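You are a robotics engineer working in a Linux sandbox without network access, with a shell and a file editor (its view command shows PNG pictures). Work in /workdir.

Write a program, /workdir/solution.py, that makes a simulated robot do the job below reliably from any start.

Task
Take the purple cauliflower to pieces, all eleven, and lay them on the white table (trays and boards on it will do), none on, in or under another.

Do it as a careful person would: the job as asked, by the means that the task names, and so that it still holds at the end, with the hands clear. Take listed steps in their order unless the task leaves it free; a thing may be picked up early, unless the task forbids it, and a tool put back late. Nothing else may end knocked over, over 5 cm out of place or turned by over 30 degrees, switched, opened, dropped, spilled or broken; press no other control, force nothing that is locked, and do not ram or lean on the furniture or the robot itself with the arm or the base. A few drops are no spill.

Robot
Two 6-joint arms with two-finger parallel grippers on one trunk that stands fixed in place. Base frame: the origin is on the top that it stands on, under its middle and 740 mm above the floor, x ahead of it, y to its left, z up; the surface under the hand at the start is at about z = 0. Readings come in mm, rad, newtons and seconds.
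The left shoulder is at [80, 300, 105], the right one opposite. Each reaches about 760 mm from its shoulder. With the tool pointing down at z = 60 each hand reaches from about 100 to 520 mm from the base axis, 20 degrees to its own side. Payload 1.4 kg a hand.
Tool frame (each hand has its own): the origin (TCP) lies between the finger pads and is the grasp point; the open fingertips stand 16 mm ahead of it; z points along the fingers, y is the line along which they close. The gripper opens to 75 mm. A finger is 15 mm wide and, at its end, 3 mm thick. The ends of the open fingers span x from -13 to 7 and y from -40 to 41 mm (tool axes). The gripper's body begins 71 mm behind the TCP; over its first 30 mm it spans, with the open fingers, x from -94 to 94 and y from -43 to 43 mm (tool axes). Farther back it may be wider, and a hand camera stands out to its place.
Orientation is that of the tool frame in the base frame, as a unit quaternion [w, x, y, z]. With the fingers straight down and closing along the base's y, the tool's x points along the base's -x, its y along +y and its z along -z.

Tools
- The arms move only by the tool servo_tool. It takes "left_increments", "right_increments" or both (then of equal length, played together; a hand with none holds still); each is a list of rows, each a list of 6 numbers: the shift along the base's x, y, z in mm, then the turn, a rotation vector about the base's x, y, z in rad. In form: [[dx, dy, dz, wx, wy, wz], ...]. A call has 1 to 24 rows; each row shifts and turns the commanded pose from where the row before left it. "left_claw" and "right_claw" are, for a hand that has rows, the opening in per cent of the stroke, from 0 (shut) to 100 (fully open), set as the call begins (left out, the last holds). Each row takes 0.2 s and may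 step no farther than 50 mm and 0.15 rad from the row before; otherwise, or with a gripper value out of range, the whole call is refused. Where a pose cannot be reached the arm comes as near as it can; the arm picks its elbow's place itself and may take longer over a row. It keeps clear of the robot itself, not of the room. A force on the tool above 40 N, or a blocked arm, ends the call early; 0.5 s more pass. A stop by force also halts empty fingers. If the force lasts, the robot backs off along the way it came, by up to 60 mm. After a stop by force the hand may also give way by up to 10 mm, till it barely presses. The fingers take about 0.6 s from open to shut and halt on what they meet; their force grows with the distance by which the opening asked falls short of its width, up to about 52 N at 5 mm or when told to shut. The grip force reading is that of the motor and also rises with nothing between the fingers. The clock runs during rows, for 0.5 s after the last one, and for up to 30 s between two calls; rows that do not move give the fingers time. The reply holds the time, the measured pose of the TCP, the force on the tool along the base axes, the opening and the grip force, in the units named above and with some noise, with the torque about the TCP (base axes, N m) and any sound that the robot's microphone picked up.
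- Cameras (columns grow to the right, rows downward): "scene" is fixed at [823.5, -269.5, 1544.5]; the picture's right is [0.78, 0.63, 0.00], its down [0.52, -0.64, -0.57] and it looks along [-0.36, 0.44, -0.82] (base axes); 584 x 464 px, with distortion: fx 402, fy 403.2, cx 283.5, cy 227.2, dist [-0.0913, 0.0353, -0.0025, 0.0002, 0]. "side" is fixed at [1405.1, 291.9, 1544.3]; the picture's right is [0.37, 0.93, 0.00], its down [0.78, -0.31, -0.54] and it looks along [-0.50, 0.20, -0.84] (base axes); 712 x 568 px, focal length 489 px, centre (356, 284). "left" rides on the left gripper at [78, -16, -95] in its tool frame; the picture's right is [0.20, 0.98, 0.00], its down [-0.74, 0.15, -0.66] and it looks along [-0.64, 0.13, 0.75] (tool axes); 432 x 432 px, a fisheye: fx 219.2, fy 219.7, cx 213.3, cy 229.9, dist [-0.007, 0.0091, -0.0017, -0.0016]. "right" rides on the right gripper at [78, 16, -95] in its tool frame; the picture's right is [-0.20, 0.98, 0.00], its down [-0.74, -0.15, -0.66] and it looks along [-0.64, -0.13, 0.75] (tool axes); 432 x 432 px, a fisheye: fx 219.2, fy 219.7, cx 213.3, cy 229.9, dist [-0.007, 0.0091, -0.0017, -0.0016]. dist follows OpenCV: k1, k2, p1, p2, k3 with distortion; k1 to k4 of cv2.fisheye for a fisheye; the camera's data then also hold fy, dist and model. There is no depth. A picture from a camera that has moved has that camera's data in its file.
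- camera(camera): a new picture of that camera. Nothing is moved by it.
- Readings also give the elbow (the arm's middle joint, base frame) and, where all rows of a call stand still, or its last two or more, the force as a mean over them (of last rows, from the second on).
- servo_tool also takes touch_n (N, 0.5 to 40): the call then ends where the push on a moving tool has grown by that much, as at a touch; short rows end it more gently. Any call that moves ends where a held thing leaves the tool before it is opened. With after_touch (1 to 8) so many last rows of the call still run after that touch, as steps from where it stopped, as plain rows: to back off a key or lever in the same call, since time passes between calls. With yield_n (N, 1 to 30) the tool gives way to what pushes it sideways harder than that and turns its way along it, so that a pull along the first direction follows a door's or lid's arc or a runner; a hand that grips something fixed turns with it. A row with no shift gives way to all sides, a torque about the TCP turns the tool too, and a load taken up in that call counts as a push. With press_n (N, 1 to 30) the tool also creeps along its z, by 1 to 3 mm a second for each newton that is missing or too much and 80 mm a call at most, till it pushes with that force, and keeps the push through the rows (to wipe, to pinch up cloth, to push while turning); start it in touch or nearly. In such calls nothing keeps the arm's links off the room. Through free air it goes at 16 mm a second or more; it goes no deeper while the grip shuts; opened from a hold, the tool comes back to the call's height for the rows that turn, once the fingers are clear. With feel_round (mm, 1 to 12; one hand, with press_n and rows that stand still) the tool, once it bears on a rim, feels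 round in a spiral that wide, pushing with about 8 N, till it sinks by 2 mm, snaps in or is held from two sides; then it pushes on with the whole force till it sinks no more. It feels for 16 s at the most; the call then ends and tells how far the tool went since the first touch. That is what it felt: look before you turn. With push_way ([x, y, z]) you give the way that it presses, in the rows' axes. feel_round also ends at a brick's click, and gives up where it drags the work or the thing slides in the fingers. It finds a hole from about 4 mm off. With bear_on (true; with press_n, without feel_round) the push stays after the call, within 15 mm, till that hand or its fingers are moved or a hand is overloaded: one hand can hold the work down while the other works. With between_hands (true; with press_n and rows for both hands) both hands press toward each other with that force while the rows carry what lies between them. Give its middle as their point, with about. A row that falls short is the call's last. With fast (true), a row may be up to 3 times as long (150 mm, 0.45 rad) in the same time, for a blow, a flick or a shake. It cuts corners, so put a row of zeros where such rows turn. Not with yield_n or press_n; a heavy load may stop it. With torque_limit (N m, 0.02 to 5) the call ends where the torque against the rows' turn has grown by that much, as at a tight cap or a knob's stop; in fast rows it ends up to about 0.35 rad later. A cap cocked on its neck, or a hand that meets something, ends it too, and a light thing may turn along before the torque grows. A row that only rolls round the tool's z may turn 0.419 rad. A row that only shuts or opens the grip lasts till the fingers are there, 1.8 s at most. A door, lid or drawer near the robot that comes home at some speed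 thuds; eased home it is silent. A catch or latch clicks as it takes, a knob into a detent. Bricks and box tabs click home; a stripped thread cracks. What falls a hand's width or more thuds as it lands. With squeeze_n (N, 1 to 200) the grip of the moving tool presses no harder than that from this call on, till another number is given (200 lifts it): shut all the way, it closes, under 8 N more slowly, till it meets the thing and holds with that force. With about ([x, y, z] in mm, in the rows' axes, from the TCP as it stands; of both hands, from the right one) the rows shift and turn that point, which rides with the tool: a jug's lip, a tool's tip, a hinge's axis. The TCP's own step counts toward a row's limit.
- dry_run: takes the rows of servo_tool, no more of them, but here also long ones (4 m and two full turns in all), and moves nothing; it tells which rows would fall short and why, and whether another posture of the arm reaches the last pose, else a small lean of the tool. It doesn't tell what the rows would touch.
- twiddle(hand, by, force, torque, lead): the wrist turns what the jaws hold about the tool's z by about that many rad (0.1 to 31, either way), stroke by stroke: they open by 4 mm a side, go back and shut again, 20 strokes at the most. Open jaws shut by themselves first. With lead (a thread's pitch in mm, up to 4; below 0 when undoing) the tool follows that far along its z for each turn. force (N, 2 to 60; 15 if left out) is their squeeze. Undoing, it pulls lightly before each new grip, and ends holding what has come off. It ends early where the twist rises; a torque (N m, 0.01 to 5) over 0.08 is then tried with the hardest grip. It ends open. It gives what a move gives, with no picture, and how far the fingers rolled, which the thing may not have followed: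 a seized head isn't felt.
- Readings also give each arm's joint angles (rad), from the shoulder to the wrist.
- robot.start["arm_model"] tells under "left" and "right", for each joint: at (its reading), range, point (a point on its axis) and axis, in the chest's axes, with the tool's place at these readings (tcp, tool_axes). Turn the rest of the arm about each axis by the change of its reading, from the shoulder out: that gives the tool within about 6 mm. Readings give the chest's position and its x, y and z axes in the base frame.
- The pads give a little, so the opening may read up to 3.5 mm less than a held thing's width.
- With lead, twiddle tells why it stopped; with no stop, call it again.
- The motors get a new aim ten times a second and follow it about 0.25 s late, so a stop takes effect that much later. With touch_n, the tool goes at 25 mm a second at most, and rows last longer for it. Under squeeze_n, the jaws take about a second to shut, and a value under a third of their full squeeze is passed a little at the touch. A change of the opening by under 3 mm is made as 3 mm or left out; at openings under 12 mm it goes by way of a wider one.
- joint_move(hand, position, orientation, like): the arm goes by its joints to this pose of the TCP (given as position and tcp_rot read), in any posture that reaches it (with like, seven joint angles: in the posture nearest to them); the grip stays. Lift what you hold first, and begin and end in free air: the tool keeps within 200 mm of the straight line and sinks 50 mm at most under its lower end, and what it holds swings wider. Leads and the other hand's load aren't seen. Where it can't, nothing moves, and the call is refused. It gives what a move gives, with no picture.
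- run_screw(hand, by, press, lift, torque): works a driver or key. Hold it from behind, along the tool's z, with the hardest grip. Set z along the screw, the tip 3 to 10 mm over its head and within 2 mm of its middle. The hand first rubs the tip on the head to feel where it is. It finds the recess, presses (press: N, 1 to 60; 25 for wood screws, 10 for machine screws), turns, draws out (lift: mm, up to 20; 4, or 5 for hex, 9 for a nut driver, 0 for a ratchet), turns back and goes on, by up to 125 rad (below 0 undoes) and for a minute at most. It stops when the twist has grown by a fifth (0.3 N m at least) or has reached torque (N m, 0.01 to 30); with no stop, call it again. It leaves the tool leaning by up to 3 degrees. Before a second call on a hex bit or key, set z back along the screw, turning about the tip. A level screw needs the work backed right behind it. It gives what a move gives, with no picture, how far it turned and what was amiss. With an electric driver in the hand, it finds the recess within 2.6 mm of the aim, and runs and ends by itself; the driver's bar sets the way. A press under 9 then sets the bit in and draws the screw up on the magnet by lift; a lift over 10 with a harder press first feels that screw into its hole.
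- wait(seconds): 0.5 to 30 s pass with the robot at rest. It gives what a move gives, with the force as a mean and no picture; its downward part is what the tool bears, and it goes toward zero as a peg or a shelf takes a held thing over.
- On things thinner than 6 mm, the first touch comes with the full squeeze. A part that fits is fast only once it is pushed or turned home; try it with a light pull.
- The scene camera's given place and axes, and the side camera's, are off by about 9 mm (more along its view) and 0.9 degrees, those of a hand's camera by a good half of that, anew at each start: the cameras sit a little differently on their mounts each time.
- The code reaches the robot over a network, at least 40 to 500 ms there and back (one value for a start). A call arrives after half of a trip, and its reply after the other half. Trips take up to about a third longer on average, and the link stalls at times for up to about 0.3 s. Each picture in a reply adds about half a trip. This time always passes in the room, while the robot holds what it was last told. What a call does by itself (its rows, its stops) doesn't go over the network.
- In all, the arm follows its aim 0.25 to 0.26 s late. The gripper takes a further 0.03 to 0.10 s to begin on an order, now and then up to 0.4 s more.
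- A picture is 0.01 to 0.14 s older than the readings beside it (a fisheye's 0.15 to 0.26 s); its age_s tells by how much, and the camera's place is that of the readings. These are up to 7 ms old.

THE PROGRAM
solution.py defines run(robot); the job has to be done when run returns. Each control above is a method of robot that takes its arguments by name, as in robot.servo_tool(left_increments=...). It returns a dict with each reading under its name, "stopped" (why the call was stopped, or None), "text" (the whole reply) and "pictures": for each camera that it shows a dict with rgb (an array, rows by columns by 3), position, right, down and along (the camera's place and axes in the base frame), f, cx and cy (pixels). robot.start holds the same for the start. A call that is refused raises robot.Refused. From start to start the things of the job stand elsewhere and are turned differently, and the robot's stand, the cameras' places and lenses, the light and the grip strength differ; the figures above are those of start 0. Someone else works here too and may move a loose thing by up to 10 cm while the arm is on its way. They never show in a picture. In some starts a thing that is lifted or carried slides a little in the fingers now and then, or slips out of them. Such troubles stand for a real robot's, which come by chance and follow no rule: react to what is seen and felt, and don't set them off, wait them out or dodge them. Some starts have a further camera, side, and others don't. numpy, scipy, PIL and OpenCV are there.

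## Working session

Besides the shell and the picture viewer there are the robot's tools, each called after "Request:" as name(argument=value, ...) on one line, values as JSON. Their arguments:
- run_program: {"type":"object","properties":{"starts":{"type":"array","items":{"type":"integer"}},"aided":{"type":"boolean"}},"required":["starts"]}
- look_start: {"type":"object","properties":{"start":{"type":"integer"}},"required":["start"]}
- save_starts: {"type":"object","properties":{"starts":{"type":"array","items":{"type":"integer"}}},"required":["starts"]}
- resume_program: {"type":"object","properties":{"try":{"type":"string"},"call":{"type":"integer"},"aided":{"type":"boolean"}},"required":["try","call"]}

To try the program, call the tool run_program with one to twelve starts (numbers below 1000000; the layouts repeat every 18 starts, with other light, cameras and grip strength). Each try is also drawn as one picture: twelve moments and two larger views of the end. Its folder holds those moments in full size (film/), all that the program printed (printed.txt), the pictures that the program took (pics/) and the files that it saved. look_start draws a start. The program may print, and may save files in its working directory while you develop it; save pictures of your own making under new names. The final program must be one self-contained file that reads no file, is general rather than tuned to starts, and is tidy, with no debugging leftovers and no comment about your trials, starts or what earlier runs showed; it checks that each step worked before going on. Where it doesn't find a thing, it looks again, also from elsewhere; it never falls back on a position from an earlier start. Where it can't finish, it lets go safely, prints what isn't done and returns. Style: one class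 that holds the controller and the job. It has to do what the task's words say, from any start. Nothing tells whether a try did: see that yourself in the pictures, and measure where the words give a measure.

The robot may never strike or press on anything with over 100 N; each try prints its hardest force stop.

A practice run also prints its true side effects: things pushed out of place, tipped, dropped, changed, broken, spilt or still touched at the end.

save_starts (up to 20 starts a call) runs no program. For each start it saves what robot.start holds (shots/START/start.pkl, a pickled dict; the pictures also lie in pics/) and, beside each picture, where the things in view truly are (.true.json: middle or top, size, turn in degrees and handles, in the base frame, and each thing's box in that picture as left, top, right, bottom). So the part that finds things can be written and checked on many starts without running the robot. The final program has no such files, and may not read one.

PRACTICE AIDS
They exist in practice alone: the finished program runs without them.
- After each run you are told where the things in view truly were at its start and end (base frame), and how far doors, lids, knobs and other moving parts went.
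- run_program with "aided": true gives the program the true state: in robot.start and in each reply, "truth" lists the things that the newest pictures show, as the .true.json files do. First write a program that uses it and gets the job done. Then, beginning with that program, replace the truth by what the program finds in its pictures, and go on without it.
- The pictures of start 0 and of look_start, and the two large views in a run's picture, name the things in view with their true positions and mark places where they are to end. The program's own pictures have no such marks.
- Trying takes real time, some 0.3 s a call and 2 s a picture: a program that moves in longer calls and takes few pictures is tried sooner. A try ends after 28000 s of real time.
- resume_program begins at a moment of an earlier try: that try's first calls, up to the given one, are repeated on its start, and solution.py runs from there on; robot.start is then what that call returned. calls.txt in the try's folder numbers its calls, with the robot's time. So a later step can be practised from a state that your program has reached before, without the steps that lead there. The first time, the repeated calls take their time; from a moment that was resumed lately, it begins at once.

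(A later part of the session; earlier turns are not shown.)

```bash
cd /workdir; cat src/vision.py src/find.py src/face.py; cat dev/x.py dev/f2.py dev/f3.py; cat dev/lg2.sh dev/lg.sh dev/keepb.sh
```

```text
# ---------------------------------------------------------------- pictures

def make_view(picture, fingers=()):
    """A picture with its camera's data and its masks. The fingers are lists of points in the camera's frame."""
    rgb = np.asarray(picture['rgb']).astype(np.float32)
    soft = cv2.GaussianBlur(rgb, (0, 0), 0.7)
    white = soft[(soft.min(2) > 0.75 * soft.max(2)) & (soft.min(2) > 0.6 * np.percentile(soft, 85))]
    if len(white) > 1000:
        soft *= np.median(white.mean(1, keepdims=True) / white, 0)
    red, green, blue = soft[..., 0], soft[..., 1], soft[..., 2]
    purple = (np.minimum(red, blue) - green) / (np.maximum(red, blue) + 15)
    yellow = ((red + green) / 2 - blue) / (red + 15) * (green > 0.62 * red)
    mask = cv2.morphologyEx((purple > 0.11).astype(np.uint8), cv2.MORPH_OPEN, np.ones((2, 2)))
    view = SimpleNamespace(
        grey=rgb.mean(2), soft=soft, purple=purple, yellow=yellow,
        mask=cv2.morphologyEx(mask, cv2.MORPH_CLOSE, np.ones((7, 7))),
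        dark=((soft.max(2) < 0.42 * np.percentile(soft, 85)) & (purple < 0.11)).astype(np.float32),
        focal=np.array([picture['f'], picture.get('fy', picture['f'])]), centre=np.array([picture['cx'], picture['cy']]),
        fisheye=picture.get('model') == 'fisheye', dist=np.array(picture.get('dist', np.zeros(5)), float),
        pose=pose(picture['position'], square(np.column_stack([picture['right'], picture['down'], picture['along']]))))
    view.fingers = np.zeros_like(view.grey)
    for points in fingers:
        cv2.fillConvexPoly(view.fingers, cv2.convexHull(project(view, points).astype(np.int32)), 1)
    view.fingers = ndimage.maximum_filter(view.fingers, 9)
    return view


def project(view, points):
    """Pixels of points that are given in the camera's frame."""
    k = view.dist
    if view.fisheye:
        off = np.hypot(points[..., 0], points[..., 1]) + 1e-9
        angle = np.arctan2(off, points[..., 2])
        a = np.minimum(angle ** 2, 2.0)
        flat = points[..., :2] * (angle * (1 + a * (k[0] + a * (k[1] + a * (k[2] + a * k[3])))) / off)[..., None]
    else:
        x, y = points[..., 0] / points[..., 2], points[..., 1] / points[..., 2]
        r = np.minimum(x * x + y * y, 2.0)
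        gain = 1 + r * (k[0] + r * (k[1] + r * k[4]))
        flat = np.stack([x * gain + 2 * k[2] * x * y + k[3] * (r + 2 * x * x),
                         y * gain + 2 * k[3] * x * y + k[2] * (r + 2 * y * y)], -1)
    return flat * view.focal + view.centre


def rays(view, pixels):
    """Directions, in the camera's frame, in which pixels are seen."""
    want = flat = (np.asarray(pixels, float) - view.centre) / view.focal
    for _ in range(8):
        size = norm(flat, axis=-1, keepdims=True) + 1e-9
        way = np.concatenate([flat * np.sin(size) / size, np.cos(size)] if view.fisheye else [flat, size * 0 + 1], -1)
        flat = flat + want - (project(view, way) - view.centre) / view.focal
    return unit(way)


def sample(image, pixels):
    pixels = np.asarray(pixels, float)
    return ndimage.map_coordinates(image, [pixels[..., 1], pixels[..., 0]], order=1, mode='nearest')


def within(view, pixels, margin=3):
    return ((pixels > margin) & (pixels < np.array(view.grey.shape[::-1]) - 1 - margin)).all(-1)


def contrast(image, mask, scale):
    """The detail of a picture at one scale inside a mask, evened out in strength."""
    def blur(values, sigma):
        return cv2.GaussianBlur(values * mask, (0, 0), sigma) / (cv2.GaussianBlur(mask, (0, 0), sigma) + 1e-4)
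    detail = blur(image, 0.3 * scale) - blur(image, 1.2 * scale)
    return detail / (np.sqrt(blur(detail ** 2, 2 * scale)) + 0.03)


def render(view, T, parts):
    """Draws the purple of the parts of a head at T in the camera's frame: its mask, its shade and the cells seen."""
    eye = inv(T)[:3, 3]
    facing = (unit(eye - SHAPE.cells) * SHAPE.normals).sum(1)
    seen = np.flatnonzero(np.isin(SHAPE.owner, list(parts)) & (facing > -0.1))
    for name in parts:
        hidden = hidden_by(SHAPE.bodies[name], SHAPE.cells[seen] + 2 * SHAPE.normals[seen], eye)
        seen = seen[~hidden | (SHAPE.owner[seen] == name)]
    seen = seen[np.argsort(-norm(SHAPE.cells[seen] - eye, axis=1))]
    corners = np.round(16 * project(view, apply(T, SHAPE.nodes))).astype(np.int32)[SHAPE.quads[seen]]
    shade = np.zeros_like(view.grey)
    for quad, value in zip(corners, 1 + SHAPE.shade[seen]):
        cv2.fillConvexPoly(shade, quad, value, cv2.LINE_4, 4)
    return (shade > 0).astype(np.float32), shade, seen, facing[seen]


def edge_matches(view, image, pixels, out, reach, least):
    """The pixels where an image falls off most steeply along the outward directions, and whether it does so enough."""
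    steps = np.arange(-reach - 2, reach + 2.1, 0.5)
    line = pixels[:, None] + out[:, None] * steps[:, None]
    values = sample(cv2.GaussianBlur(image.astype(np.float32), (0, 0), 1.0), line)
    drop = values[:, :-8] - values[:, 8:]
    best = (drop * (1 - 0.25 * np.abs(steps[4:-4]) / reach)).argmax(1)
    near = np.clip(drop - 0.6 * drop[np.arange(len(drop)), best, None], 0, None) * (np.abs(np.arange(drop.shape[1]) - best[:, None]) < 5)
    found = pixels + out * (near @ steps[4:-4] / (near.sum(1) + 1e-9))[:, None]
    return found, (near.max(1, initial=0) > 0.4 * least) & (sample(view.fingers, found) < 0.5) & within(view, found)


def outline_matches(view, T, mask, seen, reach):
    """Points on the drawn purple's outline, its outward direction there, and where the real outline lies, if it does."""
    points = SHAPE.nodes[np.unique(SHAPE.quads[seen])]
    pixels = project(view, apply(T, points))
    soft = cv2.GaussianBlur(cv2.morphologyEx(mask, cv2.MORPH_CLOSE, np.ones((7, 7))), (0, 0), 2.0)
    level = sample(soft, pixels)
    rim = np.flatnonzero((level < 0.68) & within(view, pixels) & (sample(view.fingers, pixels) < 0.5))
    rim = rim[np.argsort(level[rim])]
    rim = rim[np.unique(pixels[rim] // 5, axis=0, return_index=True)[1]]
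    out = -unit(np.stack([sample(slope, pixels[rim]) for slope in np.gradient(soft)[::-1]], -1))
    return points[rim], out, *edge_matches(view, view.mask, pixels[rim], out, reach, 0.55)


def board_matches(view, B, reach):
    """Likewise for the outline of the board, whose top is at B in the camera's frame."""
    eye, points, outward = inv(B)[:3, 3], [], []
    for way in (X, Y, -X, -Y):
        edge = way * BOARD - Z * BOARD * (eye @ way > np.abs(way) @ BOARD)
        points.append(edge + np.linspace(-0.9, 0.9, 25)[:, None] * np.cross(Z, way) * BOARD)
        outward.append(np.tile(way, (25, 1)))
    points, outward = np.vstack(points), np.vstack(outward)
    pixels = project(view, apply(B, points))
    out = unit(project(view, apply(B, points + np.cross(Z, outward))) - pixels)[:, ::-1] * [-1, 1]
    found, good = edge_matches(view, view.yellow.clip(0, None), pixels, out, reach, 0.17)
    return points, out, found, good & (sample(view.mask + view.dark, found + 3 * out) < 0.5) & within(view, pixels)


def patch_matches(real, drawn, pixels, reach):
    """Where the patches of the drawn picture round some pixels lie in the real one, and how alike they are."""
    half = 8 + reach // 3
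    pad = half + reach
    real, drawn = np.pad(real, pad), np.pad(drawn, pad)
    found, alike = pixels.copy(), np.zeros(len(pixels))
    for i, (x, y) in enumerate(np.round(pixels).astype(int) + pad):
        score = cv2.matchTemplate(real[y - pad:y + pad + 1, x - pad:x + pad + 1],
                                  drawn[y - half:y + half + 1, x - half:x + half + 1], cv2.TM_CCORR_NORMED)
        _, best, _, (u, v) = cv2.minMaxLoc(score)
        if 0 < u < 2 * reach and 0 < v < 2 * reach:
            low, high = score[[v, v - 1], [u - 1, u]], score[[v, v + 1], [u + 1, u]]
            found[i] += np.array([u, v]) - reach + 0.5 * (high - low) / (2 * best - low - high + 1e-9)
            alike[i] = best
    return found, alike


def track(view, T, B, parts, slack=(10.0, 0.08), reaches=(27, 12, 5, 3)):
    """Fits the poses of the head (T) and of the board that it lies on (B, or None) in the camera's frame to a picture.

    Returns both, and the share of the head's outline that fits."""
    start, light, real_mask = T, np.log(view.grey + 10), view.mask.astype(np.float32)
    middle = np.mean([SHAPE.bodies[name].middle for name in parts], 0)
    trust = np.r_[np.repeat(1 / np.array(slack), 3), 0.02, 0.02, 2]
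    for reach in reaches:
        mask, shade, seen, facing = render(view, T, parts)
        edge, out, found, good = outline_matches(view, T, mask, seen, reach)
        if good.sum() < 8:
            return start, B, 0.0
        cells = SHAPE.cells[seen[facing > 0.3]]
        pixels = project(view, apply(T, cells))
        pick = np.flatnonzero(within(view, pixels) & (sample(ndimage.minimum_filter(mask, 7), pixels) > 0.5))
        pick = pick[np.unique(pixels[pick] // (9 + reach // 3), axis=0, return_index=True)[1]]
        scale = 2.8 + 0.08 * reach
        real, drawn = contrast(light, real_mask, scale) * real_mask, contrast(shade, mask, scale) * mask
        spots, alike = patch_matches(real, drawn, pixels[pick], reach)
        matches = [(edge, out, found, 0.6 * good)]
        matches += [(cells[pick], np.tile(way, (len(pick), 1)), spots, np.clip(3 * (alike - 0.45), 0, 1)) for way in np.eye(2)]
        rim = board_matches(view, T if B is None else B, reach + 2)
        matches.append((*rim[:3], rim[3] * (B is not None)))
        points, ways, targets, weight = (np.concatenate(column) for column in zip(*matches))
        on_board = np.arange(len(points)) >= len(points) - len(rim[0])
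        for width in np.geomspace(reach, 0.7 + reach / 20, 12):
            plane = T if B is None else B
            there, pivot = np.where(on_board[:, None], apply(plane, points), apply(T, points)), apply(T, middle)
            now = project(view, there)
            slopes = 10 * np.stack([((project(view, there + 0.1 * way) - now) * ways).sum(1) for way in (X, Y, Z)], 1)
            miss = ((targets - now) * ways).sum(1)
            off = np.where(on_board | (np.arange(len(points)) < len(edge)), miss, norm(targets - now, axis=1))
            w = weight / (1 + (off / width) ** 2) / max(1, width / 3)
            turning = np.cross(there - pivot, slopes)
            sliding = np.c_[slopes @ plane[:3, :2], turning @ plane[:3, 2]] * on_board[:, None]
            back = np.r_[apply(start, middle) - pivot, rotvec(start[:3, :3] @ T[:3, :3].T), 0, 0, 0]
            rows = np.vstack([np.c_[slopes, turning, sliding] * w[:, None], np.diag(trust)])
            step = np.linalg.lstsq(rows, np.r_[miss * w, back * trust], rcond=None)[0]
            motion = pose(step[:3]) @ about(pivot, step[3:6])
            T = motion @ T
            if B is not None:
                B = motion @ pose(B[:3, :2] @ step[6:8]) @ about(pivot, step[8] * B[:3, 2]) @ B
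    pixel = norm(apply(T, middle)) / view.focal[0]
    return T, B, float(np.mean(good / (1 + (miss[:len(edge)] / max(1.5, 1.2 / pixel)) ** 2)))


def blobs(view, least):
    """The purple patches of a picture, the largest first, each as its pixels."""
    count, labels, stats, _ = cv2.connectedComponentsWithStats(view.mask)
    order = [i for i in np.argsort(-stats[:, cv2.CC_STAT_AREA]) if i and stats[i, cv2.CC_STAT_AREA] >= least]
    return [np.argwhere(labels == i)[:, ::-1].astype(float) for i in order]


def at_height(view, camera, pixels, height):
    """Where the rays through pixels meet a level plane."""
    ways = rays(view, pixels) @ camera[:3, :3].T
    return camera[:3, 3] + ways * ((height - camera[2, 3]) / np.minimum(ways[..., 2:], -0.02))


def find_board(view, camera, near):
    """The pose of the top of the yellow board round a point, roughly; None if there is none."""
    grid = np.stack(np.meshgrid(np.arange(-240, 241, 3.0), np.arange(-240, 241, 3.0), [0]), -1)[:, :, 0] + [*near[:2], BOARD[2]]
    pixels = project(view, apply(inv(camera), grid))
    known = within(view, pixels) & (sample(view.dark + view.mask, pixels) < 0.5)
    vote = (np.clip((sample(view.yellow, pixels) - 0.22) * 10, -1, 1) * known).astype(np.float32)
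    tried = []
    for turn in np.radians(np.arange(0, 180, 4)):
        inside = (np.abs((grid - grid[80, 80])[25:-25, 25:-25] @ rot(turn * Z)) < BOARD).all(-1)
        _, score, _, (u, v) = cv2.minMaxLoc(cv2.filter2D(vote, -1, inside.astype(np.float32) / inside.sum()))
        tried.append((score, pose(grid[v, u], rot(turn * Z))))
    score, B = max(tried, key=lambda item: item[0])
    return B if score > 0.25 else None


def recognise(view, camera, blob, parts, rests, board):
    """Finds the head that makes a purple patch by trying it in each resting pose at every turn round the vertical."""
    real = np.zeros_like(view.grey)
    real[blob[:, 1].astype(int), blob[:, 0].astype(int)] = 1
    tried = []
    for rest in rests:
        for turn in np.radians(np.arange(0, 360, 15)):
            T = pose(axes=rot(turn * Z)) @ rest
            dome = apply(T, SHAPE.cells[np.isin(SHAPE.owner, list(parts))]).mean(0)
            T = pose(at_height(view, camera, blob.mean(0), dome[2]) - dome) @ T
            for again in (True, False):
                mask = render(view, inv(camera) @ T, parts)[0]
                if again and mask.any():
                    real_at, drawn_at = at_height(view, camera, [blob.mean(0), np.argwhere(mask).mean(0)[::-1]], dome[2])
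                    T = pose(real_at - drawn_at) @ T
            tried.append(((mask * real).sum() / np.maximum(mask, real).sum(), T))
    best, B = (None, None, 0.0), None if board is None else inv(camera) @ board
    for _, T in sorted(tried, key=lambda item: -item[0])[:8]:
        best = max(best, track(view, inv(camera) @ T, B, parts, (10, 0.1), (20, 10, 5, 3)), key=lambda fit: fit[2])
        if best[2] > 0.7:
            break
    return best


def aligned(view, T, parts):
    """A rough pose of the head in the camera's frame, moved so that it covers the purple patch that suits it best."""
    drawn = np.argwhere(render(view, T, parts)[0] > view.fingers)[:, ::-1]
    near = [blob for blob in blobs(view, len(drawn) / 3) if len(drawn) and norm(blob.mean(0) - drawn.mean(0)) < 130]
    if not near:
        return T
    middle = apply(T, np.mean([SHAPE.bodies[name].middle for name in parts], 0))
    was, now = rays(view, [drawn.mean(0), near[0].mean(0)])
    scale = np.clip(np.sqrt(len(drawn) / len(near[0])), 0.7, 1.4)
    return pose(scale * rot(np.cross(was, now)) @ middle - middle) @ T


def recount(view, starts, B, parts, loose, slack):
    """Like track, from some starts, for a head that may have other florets than was thought. Also returns its parts.

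    Of the florets that it was thought to have, a number were heard to come loose."""
    middle, thought = np.array([15, -25, 25]), len(parts)
    pixel = norm(apply(starts[0], middle)) / view.focal[0]
    near = np.max([render(view, T, FLORETS)[0] for T in starts], 0)
    near = (ndimage.maximum_filter(near, int(24 / pixel)) > 0) & (view.fingers == 0)
< truncated lines 264-338 >
..., np.zeros(len(rim)), sample(down, rim)])
    points = np.c_[rim[:, 0] / 4 - 60, np.zeros(len(rim)), rim[:, 1] / 4 - 10]
    return points, out, np.where(norm(points - [-15, 0, 17], axis=1) < 8.5, 1.5, 1)


def track_face(view, T, parts, slack=(10.0, 0.08)):
    """Fits the head's pose in the camera's frame to the edges of its cut face. Returns it, and the share that fits."""
    points, outward, worth = face_edges(parts)
    pit = np.array([[-18.5, 0, 19.7], [-16, 0, 18.7], [-13.5, 0, 17], [-21, 0, 14], [-15, 0, 11], [-5, 0, 11], [-7, 0, 18], [-10, 0, 23]])
    middle, start = points.mean(0), T
    crowns = SHAPE.cells[render(view, T, parts)[2]]
    crowns = crowns[::len(crowns) // 120 + 1]
    purple = cv2.GaussianBlur(np.maximum(view.mask, 0.6 * np.maximum(view.dark, view.fingers)), (0, 0), 1.5)
    light = cv2.GaussianBlur(np.log(view.soft + 30), (0, 0), 0.8)
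    slopes = [np.gradient(light[..., colour])[::-1] for colour in range(3)]
    cream = cv2.GaussianBlur(1 - np.maximum(view.dark, view.purple > 0.11).astype(np.float32), (0, 0), 1.0)

    def rounded(pixels):
        return tuple(np.moveaxis(np.round(pixels).astype(int).clip(0, np.array(light.shape[1::-1]) - 1), -1, 0)[::-1])

    def seen_at(T):
        pixels = project(view, apply(T, points))
        along = unit(project(view, apply(T, points + 0.5 * np.cross(Y, outward))) - pixels)[..., ::-1] * [-1, 1]
        return pixels, along * np.sign(dot(along, project(view, apply(T, points + 0.5 * outward)) - pixels))[..., None]

    def edginess(pixels, out):
        at = rounded(pixels)
        drop = np.array([-right[at] * out[..., 0] - down[at] * out[..., 1] for right, down in slopes])
        twist = np.array([right[at] * out[..., 1] - down[at] * out[..., 0] for right, down in slopes])
        strength = np.maximum(drop - np.abs(twist), -0.5 * drop - np.abs(twist)).max(0).clip(0, None)
        return strength / (strength + 0.02) * cream[rounded(pixels - 2.5 * out)]

    def pit_depth(T):
        level = light[..., 1][rounded(project(view, apply(T, pit)))]
        return np.clip((np.sort(level[..., 3:])[..., 1] - level[..., :3].mean(-1) - 0.5 * np.ptp(level[..., 3:], axis=-1)) / 0.3, 0, 1)

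    def merit(T):
        off = inv(start) @ T
        far = (norm(apply(off, middle) - middle, axis=-1) / slack[0]) ** 2 + (norm(rotvec(off), axis=-1) / slack[1]) ** 2
        crowned = purple[rounded(project(view, apply(T, crowns)))].sum(-1) / (len(crowns) + 20)
        return edginess(*seen_at(T)) @ worth / worth.sum() + 0.15 * pit_depth(T) + 0.3 * crowned - 0.003 * far

    def moved(T, x):
        return T @ pose(x[..., :3]) @ pose(pit[1]) @ pose(axes=rot(x[..., 3:])) @ pose(-pit[1])

    def refined(T):
        for reach in (5, 3, 2):
            pixels, out = seen_at(T)
            steps = np.arange(-reach, reach + 0.1, 0.5)
            profile = edginess(pixels[:, None] + out[:, None] * steps[:, None], out[:, None])
            share = np.clip(profile - 0.8 * profile.max(1, keepdims=True), 0, None) * (np.abs(steps - steps[profile.argmax(1), None]) < 2)
            found, weight = pixels + out * (share @ steps / (share.sum(1) + 1e-9))[:, None], profile.max(1) * worth

            def misses(x):
                miss = dot(project(view, apply(moved(T, x), points)) - found, out)
                off = inv(start) @ moved(T, x)
                return np.r_[weight * miss / np.sqrt(1 + np.abs(miss)), (apply(off, middle) - middle) / slack[0], rotvec(off) / slack[1]]

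            T = moved(T, least_squares(misses, np.zeros(6), x_scale=np.repeat([1, 0.02], 3), max_nfev=8).x)
        return T

    sight = unit(apply(start, pit[1]))
    sides = np.arange(-3 * slack[0] - 6, 3 * slack[0] + 6, 1.0)
    shifted_poses = pose(np.stack(np.meshgrid(sides, sides), -1).reshape(-1, 2) @ frame(sight, Y)[:, :2].T) @ start
    promise = merit(shifted_poses) + 0.3 * pit_depth(shifted_poses)
    random, fits = np.random.default_rng(0), []
    for _ in range(3):
        tried = shifted_poses[promise.argmax(), None]
        promise[norm(shifted_poses[:, :3, 3] - tried[0, :3, 3], axis=1) < 7] = -9
        for spread in (1.3, 0.8, 0.5, 0.3, 0.15):
            x = random.normal(size=(700, 7)) * np.r_[np.full(3, 0.4 + spread / 2), np.full(3, spread * slack[1]), spread * slack[0]]
            parents = np.resize(tried, (700, 4, 4))
            tried = np.vstack([tried, pose(x[:, 6:] * unit(apply(parents, pit[1]))) @ moved(parents, x[:, :6])])
            tried = tried[np.argsort(-merit(tried))[:int(20 * spread)]]
        fits.append(refined(tried[0]))
    T = max(fits, key=merit)
    covered = sample(view.dark, seen_at(T)[0]).mean()
    return T, float(edginess(*seen_at(T)).mean() / max(0.6, 1 - covered) + 0.1 * (pit_depth(T) - 0.7))
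import pickle,time,traceback,os
np.set_printoptions(suppress=True,precision=1,linewidth=200)
SHOTS=[];FOL=[];VERB=[0]
def heard(r): return ' '.join(l[6:] for l in r.get('text','').split('\n') if l.startswith('heard'))
def ii(v): return ','.join('%d'%round(x) for x in v)
def ff(v): return ','.join('%.2f'%x for x in v)
class Done(BaseException): pass
class Dev(Cook):
    def __init__(s,robot,state=None):
        s.n=0;s.stop=None;s.last=''
        if state:
            s.__dict__.update(pickle.load(open('/workdir/dev/st/%s.pkl'%state,'rb')));s.robot=robot;s.now.update({k:v for k,v in robot.start.items() if k!='pictures'});s.stop=None;s.key=state.rsplit('_',1)[0]+'r';s.failures.setdefault('S',0);s.__dict__.setdefault('loose',0);s.__dict__.setdefault('doubt',False);s.__dict__.setdefault('hold',core_grip(s.carrier or 'left',''))
            if 'by_core' in s.__dict__: s.held=CORE if s.__dict__.pop('by_core') else getattr(s,'held',None) if s.carrier else None
        else:
            Cook.__init__(s,robot);s.key='%s%d'%(TAG,int(abs(robot.start['pictures']['scene']['position'][0]*10))%10000)
        print('key',s.key)
    def p(s,*a): print(*a,end=' | ')
    def call(s,control,**a):
        s.n+=1;r=Cook.call(s,control,**a)
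        if r.get('stopped') and 'as much as was asked' not in r['stopped']: s.p('STOP',r['stopped'][11:].split(';')[0][:110].replace('the ',''))
        if heard(r): s.p('<%s>'%heard(r).strip())
        return r
    def keep(s,name=None):
        os.makedirs('/workdir/dev/st',exist_ok=True)
        pickle.dump({k:v for k,v in s.__dict__.items() if k not in('robot','seen','stop','now')}|{'now':{k:v for k,v in s.now.items() if k!='pictures'}},open('/workdir/dev/st/%s_%s.pkl'%(s.key,name or s.n),'wb'))
    def step(s,name):
        s.keep();print('\n@%d t%d %s:'%(s.n,s.now['time'],s.parts),end=' ')
        if s.stop and s.stop(s): raise Done
        return Cook.step(s,name)
    def picture(s,h):
        s.seen=Cook.picture(s,h);return s.seen
    def follow(s,h,*a,**k):
        old=s.head[h];parts=s.parts;ob=s.board.get(h);r=Cook.follow(s,h,*a,**k);FOL.append(dict(good=r,q={x:s.angles(x) for x in HANDS},tools={x:s.tool(x) for x in HANDS},heads=dict(s.head),carrier=s.carrier,sag={x:s.sag(x) for x in HANDS},n=s.n,h=h,old=old,new=s.head[h],board=ob,parts=parts,a=a,k=k,cam=s.seen[1],gap=s.gap(h),score=SC[0],tool=s.tool(h),pic=s.now['pictures'][h]));d=inv(old)@s.head[h];c=[20,-30,30];e=norm(apply(d,c)-c)
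        if VERB[0]>1 or not r or k.get('guesses') or e>(25 if k.get('count') else 6): s.p('see',h[0],'%.2f'%SC[0],ii(apply(d,c)-c),'%d°'%np.degrees(norm(rotvec(d))),'' if r else 'BAD')
        if parts!=s.parts: s.p('CENSUS',s.parts)
        if VERB[0]>1 or not r or parts!=s.parts: s.shot(h,'%d'%s.n)
        return r
    def identify(s,h,spot,side):
        r=Cook.identify(s,h,spot,side);s.p('id',h[0],ii(spot),r,'%.2f'%SC[1],*((ii(s.head[h][:3,3]),'yaw%d'%np.degrees(np.arctan2(s.head[h][1,0],s.head[h][0,0])),'up',ff(s.head[h][2,:3])) if r else ()));s.shot(h,'id%d'%s.n);return r
    def shot(s,h,text=''):
        view,cam=s.seen;im=view.soft.clip(0,255).astype(np.uint8)[...,::-1].copy();c=np.array([216,216])
        if h in s.head:
            T=inv(cam)@s.head[h];m=render(view,T,s.parts)[0];cv2.drawContours(im,cv2.findContours((m>0.5).astype(np.uint8),cv2.RETR_LIST,cv2.CHAIN_APPROX_NONE)[0],-1,(0,255,0),1)
            c=project(view,apply(T,np.mean([SHAPE.bodies[n].middle for n in s.parts],0))).astype(int).clip(135,297)
            if inv(T)[1,3]>0:
                for q in project(view,apply(T,face_edges(s.parts)[0])): cv2.circle(im,tuple(q.astype(int).tolist()),0,(0,0,255),-1)
        im=im[c[1]-135:c[1]+135,c[0]-135:c[0]+135].copy();cv2.putText(im,'%s %s %.2f'%(h[0],text,SC[0]),(3,14),0,0.5,(0,0,255),1);SHOTS.append(im)
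    def calibrate(s,h,e=None):
        Cook.calibrate(s,h,e)
        if e or VERB[0]>1: s.p('cal',*(ii(np.degrees(s.ideal[x].home-s.arm[x].home)) for x in HANDS),'mount',*('%d:%s'%(len(s.mounts[x]),ii(s.mount[x][:3,3]-s.nominal[x][:3,3])) for x in HANDS))
    def tips(s,h,grip=None):
        T=inv(s.head[h])@s.tool(h);k=(grip.side if grip else -1)*Y*(s.gap(h)/2+1.5)
        return '%s/%s g%.0f'%(ii(apply(T,TIP+k)),ii(apply(T,TIP-k)),s.gap(h))
    def choose(s,*a):
        r=Cook.choose(s,*a);s.chosen=r[0];return r
    def touch(s,h,grip):
        s.p(grip.name+h[0],'f%.1f s%d'%(grip.fault,grip.side)+('' if s.carrier else ' c%.0f'%s.chosen));Cook.touch(s,h,grip);s.p(s.tips(h,grip))
    def take(s,h,grip):
        Cook.take(s,h,grip)
        if VERB[0]>1 and grip.name!=CORE:
            old=dict(s.head);s.follow(h,(5,.05));s.shot(h,grip.name);s.p('took',s.tips(h,grip));s.head=old
        else: s.p('g%.0f'%s.gap(h))
    def work_in(s,h,grip,force,rock=0.,tilt=0.):
        Cook.work_in(s,h,grip,force,rock,tilt)
        if VERB[0]>1 and grip.name!='D':
            old=dict(s.head);s.p('w%d'%force,s.tips(h,grip));s.follow(h,(4,.04));s.p('=',s.tips(h,grip));s.head=old
        if grip.name in 'DB' and rock: s.p('w%d'%force,s.tips(h,grip).split('/')[0],'g%.0f'%s.gap(h))
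    def travel(s,h,goal,**o):
        q0=s.angles(h)
        try: Cook.travel(s,h,goal,**o)
        except Trouble as t:
            q=s.solve(h,goal);s.p('TRAVEL',h[0],ff(q0),'now',ff(s.angles(h)),'want',ff(q) if q is not None else None,'other',ff(s.angles(OTHER[h])),[l[:160] for l in s.now['text'].split('\n') if not l.startswith(('left_','right_','chest','time'))][:3]);raise
    def turn_head(s): s.p('TURN');Cook.turn_head(s);s.p('yaw%d'%np.degrees(np.arctan2(s.head['left'][1,0],s.head['left'][0,0])))
    def present(s,*a):
        r=Cook.present(s,*a);T=s.head[s.carrier];s.p('st%.0f'%SC[2],ii(T[:3,3]),'up%.1f'%T[2,2]);return r
    def inspect(s): s.p('INSPECT');Cook.inspect(s);s.p('%.2f'%SC[0]);s.shot(OTHER[s.carrier],'insp%d'%s.n)
    def secure(s,h): s.p('SECURE');Cook.secure(s,h)
    def exert(s,h,f,pt,tools=None):
        r=Cook.exert(s,h,f,pt,tools);s.forces=getattr(s,'forces',[(0,0,0)])[-1:]+[(norm(f),norm(s.force(h)),tools is not None)];return r
    def pull(s,h,root):
        r=Cook.pull(s,h,root);s.p('pull',r,'F%d (%d:%d)%s'%(s.forces[-1][0],*s.forces[-2][:2],' wig'*s.forces[-1][2]),'g%.0f,%.0f'%(s.gap(h),s.gap(OTHER[h])))
        return r
    def holds_well(s,h,*a):
        r=Cook.holds_well(s,h,*a);off=inv(s.hold.pose)@inv(s.head[h])@s.tool(h);s.p('hold' if r else 'HOLD','%.2f'%SC[0],ii(apply(off,TIP)-TIP),ii(np.degrees(rotvec(off)))+'°','g%.1f'%s.gap(h))
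        if VERB[0]: s.shot(h,'hold%d'%s.n)
        return r
    def attempt(s,*a): return Cook.attempt(*a)
    def patches(s,h):
        r=Cook.patches(s,h);new=[ii(p[:2]) for p,_ in r if s.room_at(p)>45 and s.room_by_head(p)>90]
        if new: s.p('new',*new)
        return r
    def lay(s,h):
        Cook.lay(s,h);s.p('lay',ii(s.laid[-1]))
SC=[0,0,0]
def _wrap(f,i,k):
    def g(*a,**kw):
        r=f(*a,**kw);SC[k]=r[i];return r
    return g
track=_wrap(track,2,0);recount=_wrap(recount,2,0);track_face=_wrap(track_face,1,0);recognise=_wrap(recognise,2,1);stage=_wrap(stage,2,2)
def go(g,stop=None,f=None):
    g.stop=stop;t=time.process_time()
    try: (f or g.work)()
    except Done: pass
    except Exception: print('\nCRASH',traceback.format_exc()[-700:])
    print('\nEND @%d t%d cpu%d'%(g.n,g.now['time'],time.process_time()-t),g.parts);ims=SHOTS[-24:];cols=6
    while ims and len(ims)%cols: ims.append(0*ims[0])
    if ims: cv2.imwrite('/workdir/tmp/m_%s.png'%g.key,np.vstack([np.hstack(ims[i:i+cols]) for i in range(0,len(ims),cols)]))
    pickle.dump(FOL,open('/workdir/tmp/f_%s.pkl'%g.key,'wb'))
    print('\n'*2500)
def at_follow(robot,state,n,file=None):
    g=Dev(robot,state);r=[r for r in pickle.load(open('/workdir/tmp/%s.pkl'%(file or 'f_'+state.split('_')[0]),'rb')) if r['n']==n][0]
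    for h in HANDS: g.told[h]=g.reading(h);g.aim[h]=g.tool(h);g.head[h]=g.tool(h)@inv(r['tools'][h])@r['heads'][h]
    g.parts=r['parts'];return g
def wrench(g,h,root):
    H=g.head[h];f=g.force(h);m=1000*np.array(g.now[h+'_moment'])+np.cross(g.tool(h)[:3,3]-apply(H,root),f)
    return H[:3,:3].T@f,H[:3,:3].T@m
TAG='d'
def run(robot):
    VERB[0]=1;g=Dev(robot);go(g,lambda s:sum(s.failures.values())>7)
TAG='d'
def run(robot):
    g=Dev(robot,STATE);VERB[0]=1
    def f():
        holder,w=g.carrier,OTHER[g.carrier];g.holds_well(holder)
        grip=g.present(grips_on('B',g.parts),PULL);g.touch(w,grip)
        def look(t):
            old=dict(g.head);g.follow(w,(4,.04));g.p(t,g.tips(w,grip));g.shot(w,t);g.head=old
        look('touch')
        for force,tilt in ((12,0),(12,0.05),(12,0.1),(13,0.15),(14,0.2),(16,0.2),(18,0.25)):
            g.work_in(w,grip,force,rock=0.16,tilt=tilt);look('w%d'%force)
            if g.loose: break
            g.jaws(w,0,1,squeeze_n=7)
        g.jaws(w,0,4,squeeze_n=12);g.work_in(w,grip,0);g.jaws(w,0,6,squeeze_n=24);look('shut')
        g.pull_off(w,'B');g.holds_well(holder)
    go(g,f=f)
#!/bin/bash
# like lg.sh all, but leaves out the steps that went plainly well
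W=${W:-420} bash dev/lg.sh $1 "$2" all | grep -v '^key' | grep -vE "^@[0-9]+ [A-K]+: ([lr]0[^|]*\|)?hold [^|]*\|st[^|]*\|[A-J][lr] [^|]*\|([lr]0[^|!]*\|)?[^|]*g[0-9]+\|(w1[^|]*\|)*(g[0-9]+\|)?(SECURE\|hold [^|]*\|)?<pop>\|(w1[^|]*\|g[0-9]+\|)?\+F[^|]*\|(new [^|]*\|)?lay [^|]*\|$" | grep -vE "^@0 .*True.*cal|^@8 .*<pop>.*lay|^@[0-9]+ K: (INSPECT\|[hH][^|]*\|st1[^|]*\|0.00\|)?$|Kl f0.0 s1\|[^|]*\|g3.\|hold [^|]*\|$|: G[lr] f[^|]*\|[^|]*\|g2.\|[lr]0[^|]*\|$"
#!/bin/bash
# lg.sh run "starts" [all]
for s in $2; do echo "== $s $(head -1 runs/$1_start$s/printed.txt)"; grep -v '^$' runs/$1_start$s/printed.txt | sed 's/took [^|]*| //; s/ | /|/g; s/Trouble: the/T:/; s/ t[0-9]* / /; s/STOP row . (\(.\)[a-z]* hand): held thing left tool/LEFT\1/g; s/STOP row . (\(.\)[a-z]* hand): arm was blocked/BLOCKED\1/g; s/ 0,0,0 0° BAD/!/g; s/pull True /+/; s/pull False F0 /-/; s/see \([lr]\) /\1/g' | if [ -z "$3" ]; then grep -E 'T:|Trouble|BLOCKED|LEFT|thud|CENSUS|BACK|TURN|CRASH|END|Not done|Error'; else cat; fi | cut -c1-${W:-260}; done
#!/bin/bash
mkdir -p tmp/b$1; for d in runs/$1_start*; do k=$(head -1 $d/printed.txt | cut -d' ' -f2); cp tmp/f_$k.pkl tmp/m_$k.png tmp/b$1/ 2>/dev/null; echo -n "${d##*start} $k, "; done; echo
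```

```bash
cd /workdir; W=520 bash dev/lg2.sh 137 "66 67 68 69 70 71"
```

```text
== 66 key d8986
@38 ABCEFGHIJK: Gl f1.8 s1 c4|-16,-12,71/8,-12,76 g22|Trouble: a pose is out of reach
@58 ABCEFGHIJK: new 319,-85|id l 319,-85,30 True 0.82 340,-104,11 yaw-172 up -0.01,0.01,1.00|
@62 ABCEFGHIJK: Gl f1.8 s1 c2|-14,-7,70/9,-7,75 g21|g19|l0.17 5,24,2 9° |
@84 ABCEFGHIJK: st1 312,-4,113 up1.0|Kr f0.0 s-1|16,-15,-2/16,-15,39 g38|g37|hold 0.48 -1,1,1 0,0,0° g36.8|
@109 ABCEFGHIJK: INSPECT|hold 0.43 -1,2,1 -1,0,-1° g36.8|st1 380,-4,81 up0.9|0.74|
@179 ACEFHIJK: r0.29!|HOLD 0.29 0,2,0 1,1,-2° g36.5|st9 334,-28,177 up0.2|Il f0.4 s-1|-32,-18,22/-6,-17,34 g25|g23|SECURE|HOLD 0.77 8,0,-3 0,2,-3° g34.9|hold 0.76 0,0,0 4,0,-2° g36.3|<pop>|+F19 (17:17) g22,36|lay 567,210|
@232 ACEFHJK: hold 0.76 0,0,0 5,0,-3° g36.3|st9 235,-45,344 up0.9|Hl f1.0 s1|-5,-44,1/-5,-44,54 g51|<pop>|g38|<pop, thud>|+F27 (25:21) g37,36|lay 354,168|
@272 ACEFJK: INSPECT|hold 0.45 2,0,-2 4,1,-2° g35.9|st1 276,0,87 up0.9|CENSUS ACEFK|0.66|
@382 AK: hold 0.62 6,-2,-7 2,7,-10° g35.3|st6 352,2,181 up0.7|Al f0.4 s-1|54,-12,4/53,-12,34 g28|g26|<pop>|+F19 (17:18) g26,35|TRAVEL l 1.06,-0.28,1.89,0.25,2.46,-0.66 now 1.06,-0.28,1.89,0.25,2.46,-0.66 want 1.31,0.19,1.75,0.71,1.57,0.01 other 0.46,0.28,1.78,0.74,0.55,0.98 ["left joints allow a turn about the tool's z of: [1.396, -2.793]", "right joints allow a turn about the tool's z of: [1.047, -3.142]", 'heard: pop']|Trouble: no free way
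@407 K: lay 162,-101|
@424 K: lay 585,-208|
END @433 cpu80 K
== 67 key d6396
@8 ABCDEFGHIJK: Dl f0.0 s1 c0|T: fingers met nothing
@27 ABCDEFGHIJK: new 196,18|id l 196,18,30 True 0.66 165,-5,12 yaw101 up 0.00,-0.00,1.00|
@31 ABCDEFGHIJK: Dl f0.4 s1 c1|23,-37,70/20,-1,78 g34|w10 22,-32,63 g34|w12 16,-25,61 g34|w12 10,-18,58 g34|w13 2,-9,54 g34|w14 -8,-2,52 g34|<pop>|<snap>|w16 -12,11,47 g35|<pop>|w18 -24,23,45 g34|l0.42 2,1,-4 16° |T: topmost floret is still fast
@72 ABCDEFGHIJK: new 180,-23 67,-40|id l 180,-23,30 True 0.60 145,-51,13 yaw96 up 0.00,-0.00,1.00|
@76 ABCDEFGHIJK: Dl f0.4 s1 c1|CENSUS ABCEFGHIJK|T: head is not as it was
@82 ABCEFGHIJK: new 180,-24 67,-40|id l 180,-24,30 True 0.73 146,-51,11 yaw96 up -0.01,-0.01,1.00|
@110 ABCEFGHIJK: st1 366,-14,106 up1.0|Kl f0.0 s1|T: fingers met nothing
@134 ABCEFGHIJK: r0.44 5,-5,3 12° |st1 375,-12,95 up1.0|Kl f0.0 s1|9,20,4/10,16,35 g28|T: grip is too shallow
STOP row 17 (left hand): force on tool passed its limit at 63 N (readings are from after stop)|TRAVEL l 0.42,0.66,2.31,-1.52,0.80,1.71 now 0.29,-0.47,2.67,0.31,1.92,1.63 want -0.03,-0.26,1.70,0.85,1.56,0.01 other 0.47,0.23,1.49,1.06,1.21,1.81 ["left joints allow a turn about the tool's z of: [4.014, -0.349]", 'stops so far: 1, the hardest at 63 N', 'stopped in row 17 (left hand): the force on the tool passed its limit at 63 N (the readings are from after the stop); the commanded pose is now the measured one']|T: ar
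@160 ABCEFGHIJK: r0.39!|r0.19 -5,-17,5 19° |st1 392,-31,110 up1.0|Kl f0.0 s1|TRAVEL l 0.30,-0.53,2.71,0.27,1.92,1.62 now 0.30,-0.53,2.71,0.27,1.92,1.62 want None other 0.43,0.22,1.47,1.05,1.14,1.84 ['taken']|Trouble: a pose is out of reach
@190 ABCEFGHIJK: INSPECT|hold 0.69 -2,-2,0 -1,-1,0° g36.6|st1 380,8,90 up0.9|0.70|
@267 ACEFHIJK: hold 0.70 -4,-1,0 0,-3,-3° g36.0|st7 168,52,189 up0.6|Ir f0.0 s1|-32,-19,21/-3,-18,34 g29|g24|LEFTr|+F23 (21:17) g0,36|T: floret slipped out of the fingers
@300 ACEFHIJK: INSPECT|hold 0.62 -2,-2,-1 0,3,-3° g36.0|st1 249,4,87 up0.9|0.67|
@341 ACEFHJK: hold 0.58 -2,-1,-1 -3,5,-2° g36.0|st8 487,-5,343 up0.8|Hr f1.0 s-1|<pop>|-6,-44,5/-7,-44,51 g43|g39|<pop, thud>|+F21 (19:22) g39,33|lay 347,-243|
@379 ACEFJK: INSPECT|l0.44 5,5,9 23° |HOLD 0.44 -1,3,-3 -21,19,2° g33.2|st1 435,-6,82 up1.0|CENSUS ACEFK|0.57|
@387 ACEFK: HOLD 0.55 0,1,-6 -18,22,1° g33.2|st6 432,22,93 up0.4|Er f0.0 s1|3,-47,42/32,-24,49 g35|g30|SECURE|LEFTl|l0.71 0,-13,-12 27° |HOLD 0.71 -18,-23,-15 -35,2,27° g0.0|HOLD 0.71 -32,-10,-28 -35,6,36° g0.0|T: hold on the core is not sound
TRAVEL l 0.33,0.94,1.05,1.35,0.03,-1.67 now -0.10,-0.53,2.17,0.63,1.40,0.25 want -0.04,-0.24,1.68,0.85,1.56,-0.01 other 0.93,-0.05,2.42,-0.36,1.77,-1.44 ["left joints allow a turn about the tool's z of: [2.443, -1.745]", 'stops so far: 1, the hardest at 63 N']|T: arm did not arrive
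@436 ACEFK: 
END @436 cpu98 ACEFK
== 68 key d4264
@60 ABCEFGHIJK: st1 388,-18,107 up1.0|Kl f0.0 s1|T: fingers met nothing
@85 ABCEFGHIJK: r0.58 -2,-11,4 15° |st1 398,-25,103 up1.0|Kl f0.0 s1|T: fingers met nothing
@110 ABCEFGHIJK: r0.64 2,-14,-3 15° |st1 389,-23,100 up1.0|Kl f0.0 s1|TRAVEL l -0.05,-0.26,1.74,0.90,1.54,0.01 now -0.05,-0.26,1.74,0.90,1.54,0.01 want None other 0.48,0.15,1.56,1.08,1.27,1.82 ['taken']|Trouble: a pose is out of reach
@114 ABCEFGHIJK: r0.72 0,-7,2 10° |st1 438,-37,118 up1.0|Kl f0.0 s1|TRAVEL l -0.05,-0.26,1.73,0.91,1.54,0.00 now -0.05,-0.26,1.73,0.91,1.54,0.00 want None other 0.37,0.22,1.46,1.05,1.15,1.85 ['taken']|Trouble: a pose is out of reach
@143 ABCEFGHIJK: INSPECT|hold 0.68 0,-2,-1 -1,0,0° g37.1|st1 369,-4,82 up0.9|0.64|
@259 ACEFHJK: hold 0.50 0,0,5 -3,17,-2° g35.7|st8 383,7,259 up0.9|Hr f1.0 s-1|<pop>|-3,-43,2/-3,-44,49 g43|g38|<pop, thud, thud>|+F21 (19:20) g38,35|new 472,-175|lay 534,-106|
@296 ACEFJK: INSPECT|HOLD 0.50 1,3,3 -13,18,1° g35.3|st1 354,-1,75 up0.9|CENSUS ACEFK|0.59|
@304 ACEFK: HOLD 0.67 2,1,1 -9,20,-1° g35.3|st6 438,29,103 up0.3|Er f0.0 s1|5,-46,42/35,-23,49 g35|g30|SECURE|HOLD 0.80 8,-3,-3 -1,0,-2° g37.1|hold 0.84 1,-2,-3 -1,0,0° g36.8|<pop>|+F19 (17:18) g30,37|lay 373,-132|
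@475 K: lay 325,258|
END @484 cpu84 K
== 69 key d5170
@43 ABCEFGHIJK: Gr f0.4 s-1 c1|r0.41!|-15,-14,69/11,-14,75 g23|g21|r0.44 4,-4,-4 4° |
@65 ABCEFGHIJK: st1 367,-14,108 up1.0|Kl f0.0 s1|T: fingers met nothing
@116 ABCEFGHIJK: INSPECT|hold 0.63 -1,-2,1 0,0,0° g37.0|st1 300,6,82 up0.9|0.72|
@228 ACEFHJK: hold 0.73 -5,0,0 -3,-9,-5° g36.3|st9 312,0,177 up0.3|Hr f1.0 s1|-6,-43,1/-6,-43,54 g50|g49|SECURE|<pop>|l0.41!|l0.24!|HOLD 0.48 3,2,0 -4,-20,0° g37.7|LEFTr|<thud>|+F19 (17:18) g0,0|T: floret slipped out of the fingers
@274 ACEFHJK: new 372,-25 340,-189|id l 372,-25,30 True 0.62 432,4,-2 yaw-81 up 0.04,0.06,1.00|
@278 ACEFHJK: Sl f6.1 s-1 c32|CENSUS ACEFHK|T: head is not as it was
@286 ACEFHK: new 372,-25|id l 372,-25,30 True 0.72 427,9,-1 yaw-76 up 0.06,0.01,1.00|
@290 ACEFHK: T: head is out of reach
@290 ACEFHK: new 372,-24 340,-188|id l 372,-24,30 True 0.71 428,8,-1 yaw-76 up 0.05,0.02,1.00|
@294 ACEFHK: T: head is out of reach
@294 ACEFHK: new 372,-25|id l 372,-25,30 True 0.77 429,7,-2 yaw-77 up 0.04,0.01,1.00|
@298 ACEFHK: T: head is out of reach
@298 ACEFHK: new 371,-24 340,-188|id l 371,-24,30 True 0.81 430,7,0 yaw-78 up 0.03,0.04,1.00|
@302 ACEFHK: T: head is out of reach
@302 ACEFHK: new 371,-24 340,-189|id l 371,-24,30 True 0.81 429,7,-1 yaw-77 up 0.05,0.03,1.00|
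@306 ACEFHK: T: head is out of reach
@306 ACEFHK: 
END @306 cpu82 ACEFHK
== 70 key d4338
@37 ABCEFGHIJK: Gr f1.8 s-1 c2|r0.48 1,3,6 0° |-13,-20,67/14,-20,74 g24|g22|r0.43 8,-6,0 3° |
@60 ABCEFGHIJK: r0.41!|r0.34!|st1 390,-17,106 up1.0|Kl f0.0 s1|T: fingers met nothing
@112 ABCEFGHIJK: INSPECT|hold 0.59 0,-3,0 0,0,-1° g37.2|st1 273,2,85 up0.9|0.68|
@191 ACEFHIJK: hold 0.76 -1,-2,1 -2,-2,-1° g36.6|st10 365,18,156 up0.5|Ir f0.0 s1|-32,-18,21/-2,-18,36 g30|g24|LEFTr|+F21 (19:16) g0,37|T: floret slipped out of the fingers
@224 ACEFHIJK: INSPECT|hold 0.67 -1,-1,1 -2,-1,-3° g36.6|st1 289,4,84 up0.9|0.64|
@266 ACEFHJK: hold 0.66 -1,-1,0 -3,-2,-4° g36.3|st9 545,35,242 up0.7|Hr f1.0 s-1|-6,-43,-1/-6,-44,51 g49|<pop>|g38|+F21 (19:22) g38,36|STOP row 10 (left hand): held thing left tool|<thud>|TRAVEL r 0.18,0.78,0.80,0.77,0.68,1.60 now 0.16,0.38,1.10,0.56,1.06,1.07 want 0.39,-0.05,2.03,0.70,1.55,-0.00 other 0.30,0.57,1.49,0.44,0.67,1.81 ["right joints allow a turn about the tool's z of: [0.873, -3.142]", 'heard: thud', 'stopped in row 10 (left hand): the held thing left the tool; the commanded pose is now the measured o
@302 ACEFJK: lay 413,-156|
@309 ACEFJK: new 426,-205|new 493,-188|id r 493,-188,30 False 0.35|Trouble: no place to look from
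@323 ACEFJK: new 431,-225|new 425,-201|new 491,-186|id r 491,-186,30 False 0.34|Trouble: no place to look from
@336 ACEFJK: new 430,-224|new 425,-202|new 492,-187|id r 492,-187,30 False 0.32|Trouble: no place to look from
@349 ACEFJK: new 430,-224|new 425,-200|new 492,-187|id r 492,-187,30 False 0.33|Trouble: no place to look from
@362 ACEFJK: new 430,-225|new 425,-202|new 492,-187|id r 492,-187,30 False 0.32|Trouble: no place to look from
@375 ACEFJK: 
END @375 cpu88 ACEFJK
== 71 key d5727
@163 ACEFHIJK: l0.75 -10,-3,0 17° |HOLD 0.75 -6,-2,-4 -2,-20,-2° g36.8|st8 414,2,159 up0.6|Ir f0.4 s1|-32,-16,22/-2,-15,35 g30|g25|SECURE|hold 0.78 1,-2,0 0,1,0° g36.8|<pop>|+F19 (17:18) g23,37|lay 559,-235|
@207 ACEFHJK: hold 0.73 1,-2,-1 -3,0,1° g36.5|st8 486,-3,335 up0.7|Hr f1.0 s-1|<pop>|-4,-44,3/-4,-44,49 g43|g38|<pop, thud>|+F21 (19:22) g39,36|new 412,-268|lay 319,-139|
@245 ACEFJK: INSPECT|l0.61 5,1,3 7° |HOLD 0.61 5,0,-3 -7,7,1° g36.1|st1 479,-4,89 up0.9|CENSUS ACEFK|0.55|
@361 AK: HOLD 0.54 2,4,-6 -20,4,-1° g34.2|st5 309,41,124 up0.2|Ar f0.0 s1|57,-13,0/56,-13,31 g27|g25|SECURE|hold 0.77 0,-2,-2 0,0,1° g37.8|<pop>|+F19 (17:19) g25,37|lay 217,-139|
@410 K: lay 427,233|
END @419 cpu64 K
```

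```bash
cd /workdir; cat dev/t32.py; cat dev/t35.py | head -30; sed -n 1,200p src/find.py | tail -42; sed -n 1,22p src/face.py
```

```text
exec(open('dev/fv.py').read().split("if __name__=='__main__':\n    F=")[0])
ims=[]
for a in sys.argv[2:]:
    key,n=a.split(':');R=pickle.load(open('%s/f_%s.pkl'%(sys.argv[1],key),'rb'))
    for m in n.split(','):
        r=min(R,key=lambda r:abs(r['n']-int(m)));ims.append(ov(r,r['new'],'%s %.2f'%(r['parts'],r['score']),130,1.25))
sheet(ims,5)
exec(open('dev/t34.py').read().split("if __name__=='__main__':\n  for s")[0])
run=sys.argv[1]
for s in map(int,sys.argv[2:]):
    k=open('runs/%s_start%d/printed.txt'%(run,s)).readline().split()[1]
    R=pickle.load(open('tmp/b%s/f_%s.pkl'%(run,k),'rb'));o=[];t=time.time();H=None;last=None;ims=[]
    for r in R:
        if r['a'][0] in((5,.12),(4,.08)) and (r['a'][0]==(4,.08) or r['parts']!=last):
            last=r['parts'];G=core_grip(r['h']).pose
            if r['a'][0]==(4,.08): H=None;last=None;continue
            v=mv(r,36);M=inv(r['cam'])@r['tool']
            if H is None: H=inv(G)
            T,sc=track_face(v,M@H,r['parts'],(5,.12));H=inv(M)@T;off=inv(G)@inv(H)
            o.append('%d%s:%s/%s/%.0f'%(r['n'],[n for n in 'DGBIJHEFCAK' if n in last][0],ii(apply(off,TIP)-TIP),ii(np.degrees(rotvec(off))),100*sc))
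    print(s,r['h'][0],' '.join(o))
        if rival.cost > best.cost - 60:
            break
        best = rival
    return best.found


def fingertip(view, apex, root):
    """The pixel of a dark fingertip's apex before a light ground, near where apex and root of the finger are expected."""
    along = unit(apex - root)
    across = np.array([-along[1], along[0]])
    ahead, aside = np.arange(-45, 30, 0.25), np.arange(-32, 32.1, 0.25)
    strip = sample(cv2.GaussianBlur(view.grey, (0, 0), 0.5), apex + ahead[:, None, None] * along + aside[:, None] * across)
    light, dark, base = np.percentile(strip[-120:], 60), np.percentile(strip[:80], 8), slice(0, 40)
    for _ in range(2):
        labels, count = ndimage.label(strip < (light + dark) / 2)
        sizes = np.bincount(labels[base].ravel(), minlength=count + 2)
        finger = labels == 1 + sizes[1:].argmax()
        top = np.flatnonzero(finger.any(1)).max(initial=0)
        if not 60 < top < len(ahead) - 24 or not finger[top - 60:top].any():
            return None
        column = np.nonzero(finger[top - 6:top + 1])[1].mean()
        light = np.median(strip[top + 8:top + 24, max(0, int(column) - 20):int(column) + 20])
        dark, base = np.percentile(strip[top - 60:top][finger[top - 60:top]], 25), slice(top - 60, top - 20)
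    return apex + ahead[top] * along + (aside[0] + 0.25 * column) * across


def true_mount(view, mount, gap):
    """Corrects a hand camera's pose in the tool's frame by where the two fingertips show; None if they do not fit."""
    tips = np.array([[7, side * (gap / 2 + 1.3), 16] for side in (-1, 1)])
    expected = [project(view, apply(inv(mount), points)) for points in (tips, tips * [1, 1.12, 1] - 30 * Z)]
    seen = [fingertip(view, apex, root) for apex, root in zip(*expected)]
    if seen[0] is None or seen[1] is None:
        return None

    def moved(x):
        return pose(mount[:3, 3] + x[:3], rot(np.radians(x[3:])) @ mount[:3, :3])

    def misses(x):
        return np.r_[(project(view, apply(inv(moved(x)), tips)) - seen).ravel() / 0.4, x[:3] / 6, x[3:] / 0.4]

    fit = least_squares(misses, np.zeros(6))
    return moved(fit.x) if np.abs(fit.fun).max() < 3 else None


@functools.lru_cache(None)
def face_edges(parts):
    """Points round what is left of the upright cut face and round its hole, the outward direction and a weight for each."""
    drawn = np.zeros((440, 640), np.uint8)
    for corners, value in [(FACE[name], 1) for name in set(parts) & set(FACE)] + [(HOLE, 0)]:
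        drawn = cv2.morphologyEx(drawn, cv2.MORPH_CLOSE, np.ones((5, 5)))
        cv2.fillPoly(drawn, [np.round(4 * (np.reshape(corners, (-1, 2)) + [60, 10])).astype(np.int32)], value)
    rim = np.vstack([ring[::8 if len(ring) > 200 else 5, 0] for ring in cv2.findContours(drawn, cv2.RETR_LIST, cv2.CHAIN_APPROX_NONE)[0]])
    down, right = np.gradient(cv2.GaussianBlur(drawn.astype(np.float32), (0, 0), 3))
    out = -unit(np.c_[sample(right, rim), np.zeros(len(rim)), sample(down, rim)])
    points = np.c_[rim[:, 0] / 4 - 60, np.zeros(len(rim)), rim[:, 1] / 4 - 10]
    return points, out, np.where(norm(points - [-15, 0, 17], axis=1) < 8.5, 1.5, 1)


def track_face(view, T, parts, slack=(10.0, 0.08)):
    """Fits the head's pose in the camera's frame to the edges of its cut face. Returns it, and the share that fits."""
    points, outward, worth = face_edges(parts)
    pit = np.array([[-18.5, 0, 19.7], [-16, 0, 18.7], [-13.5, 0, 17], [-21, 0, 14], [-15, 0, 11], [-5, 0, 11], [-7, 0, 18], [-10, 0, 23]])
    middle, start = points.mean(0), T
    crowns = SHAPE.cells[render(view, T, parts)[2]]
```

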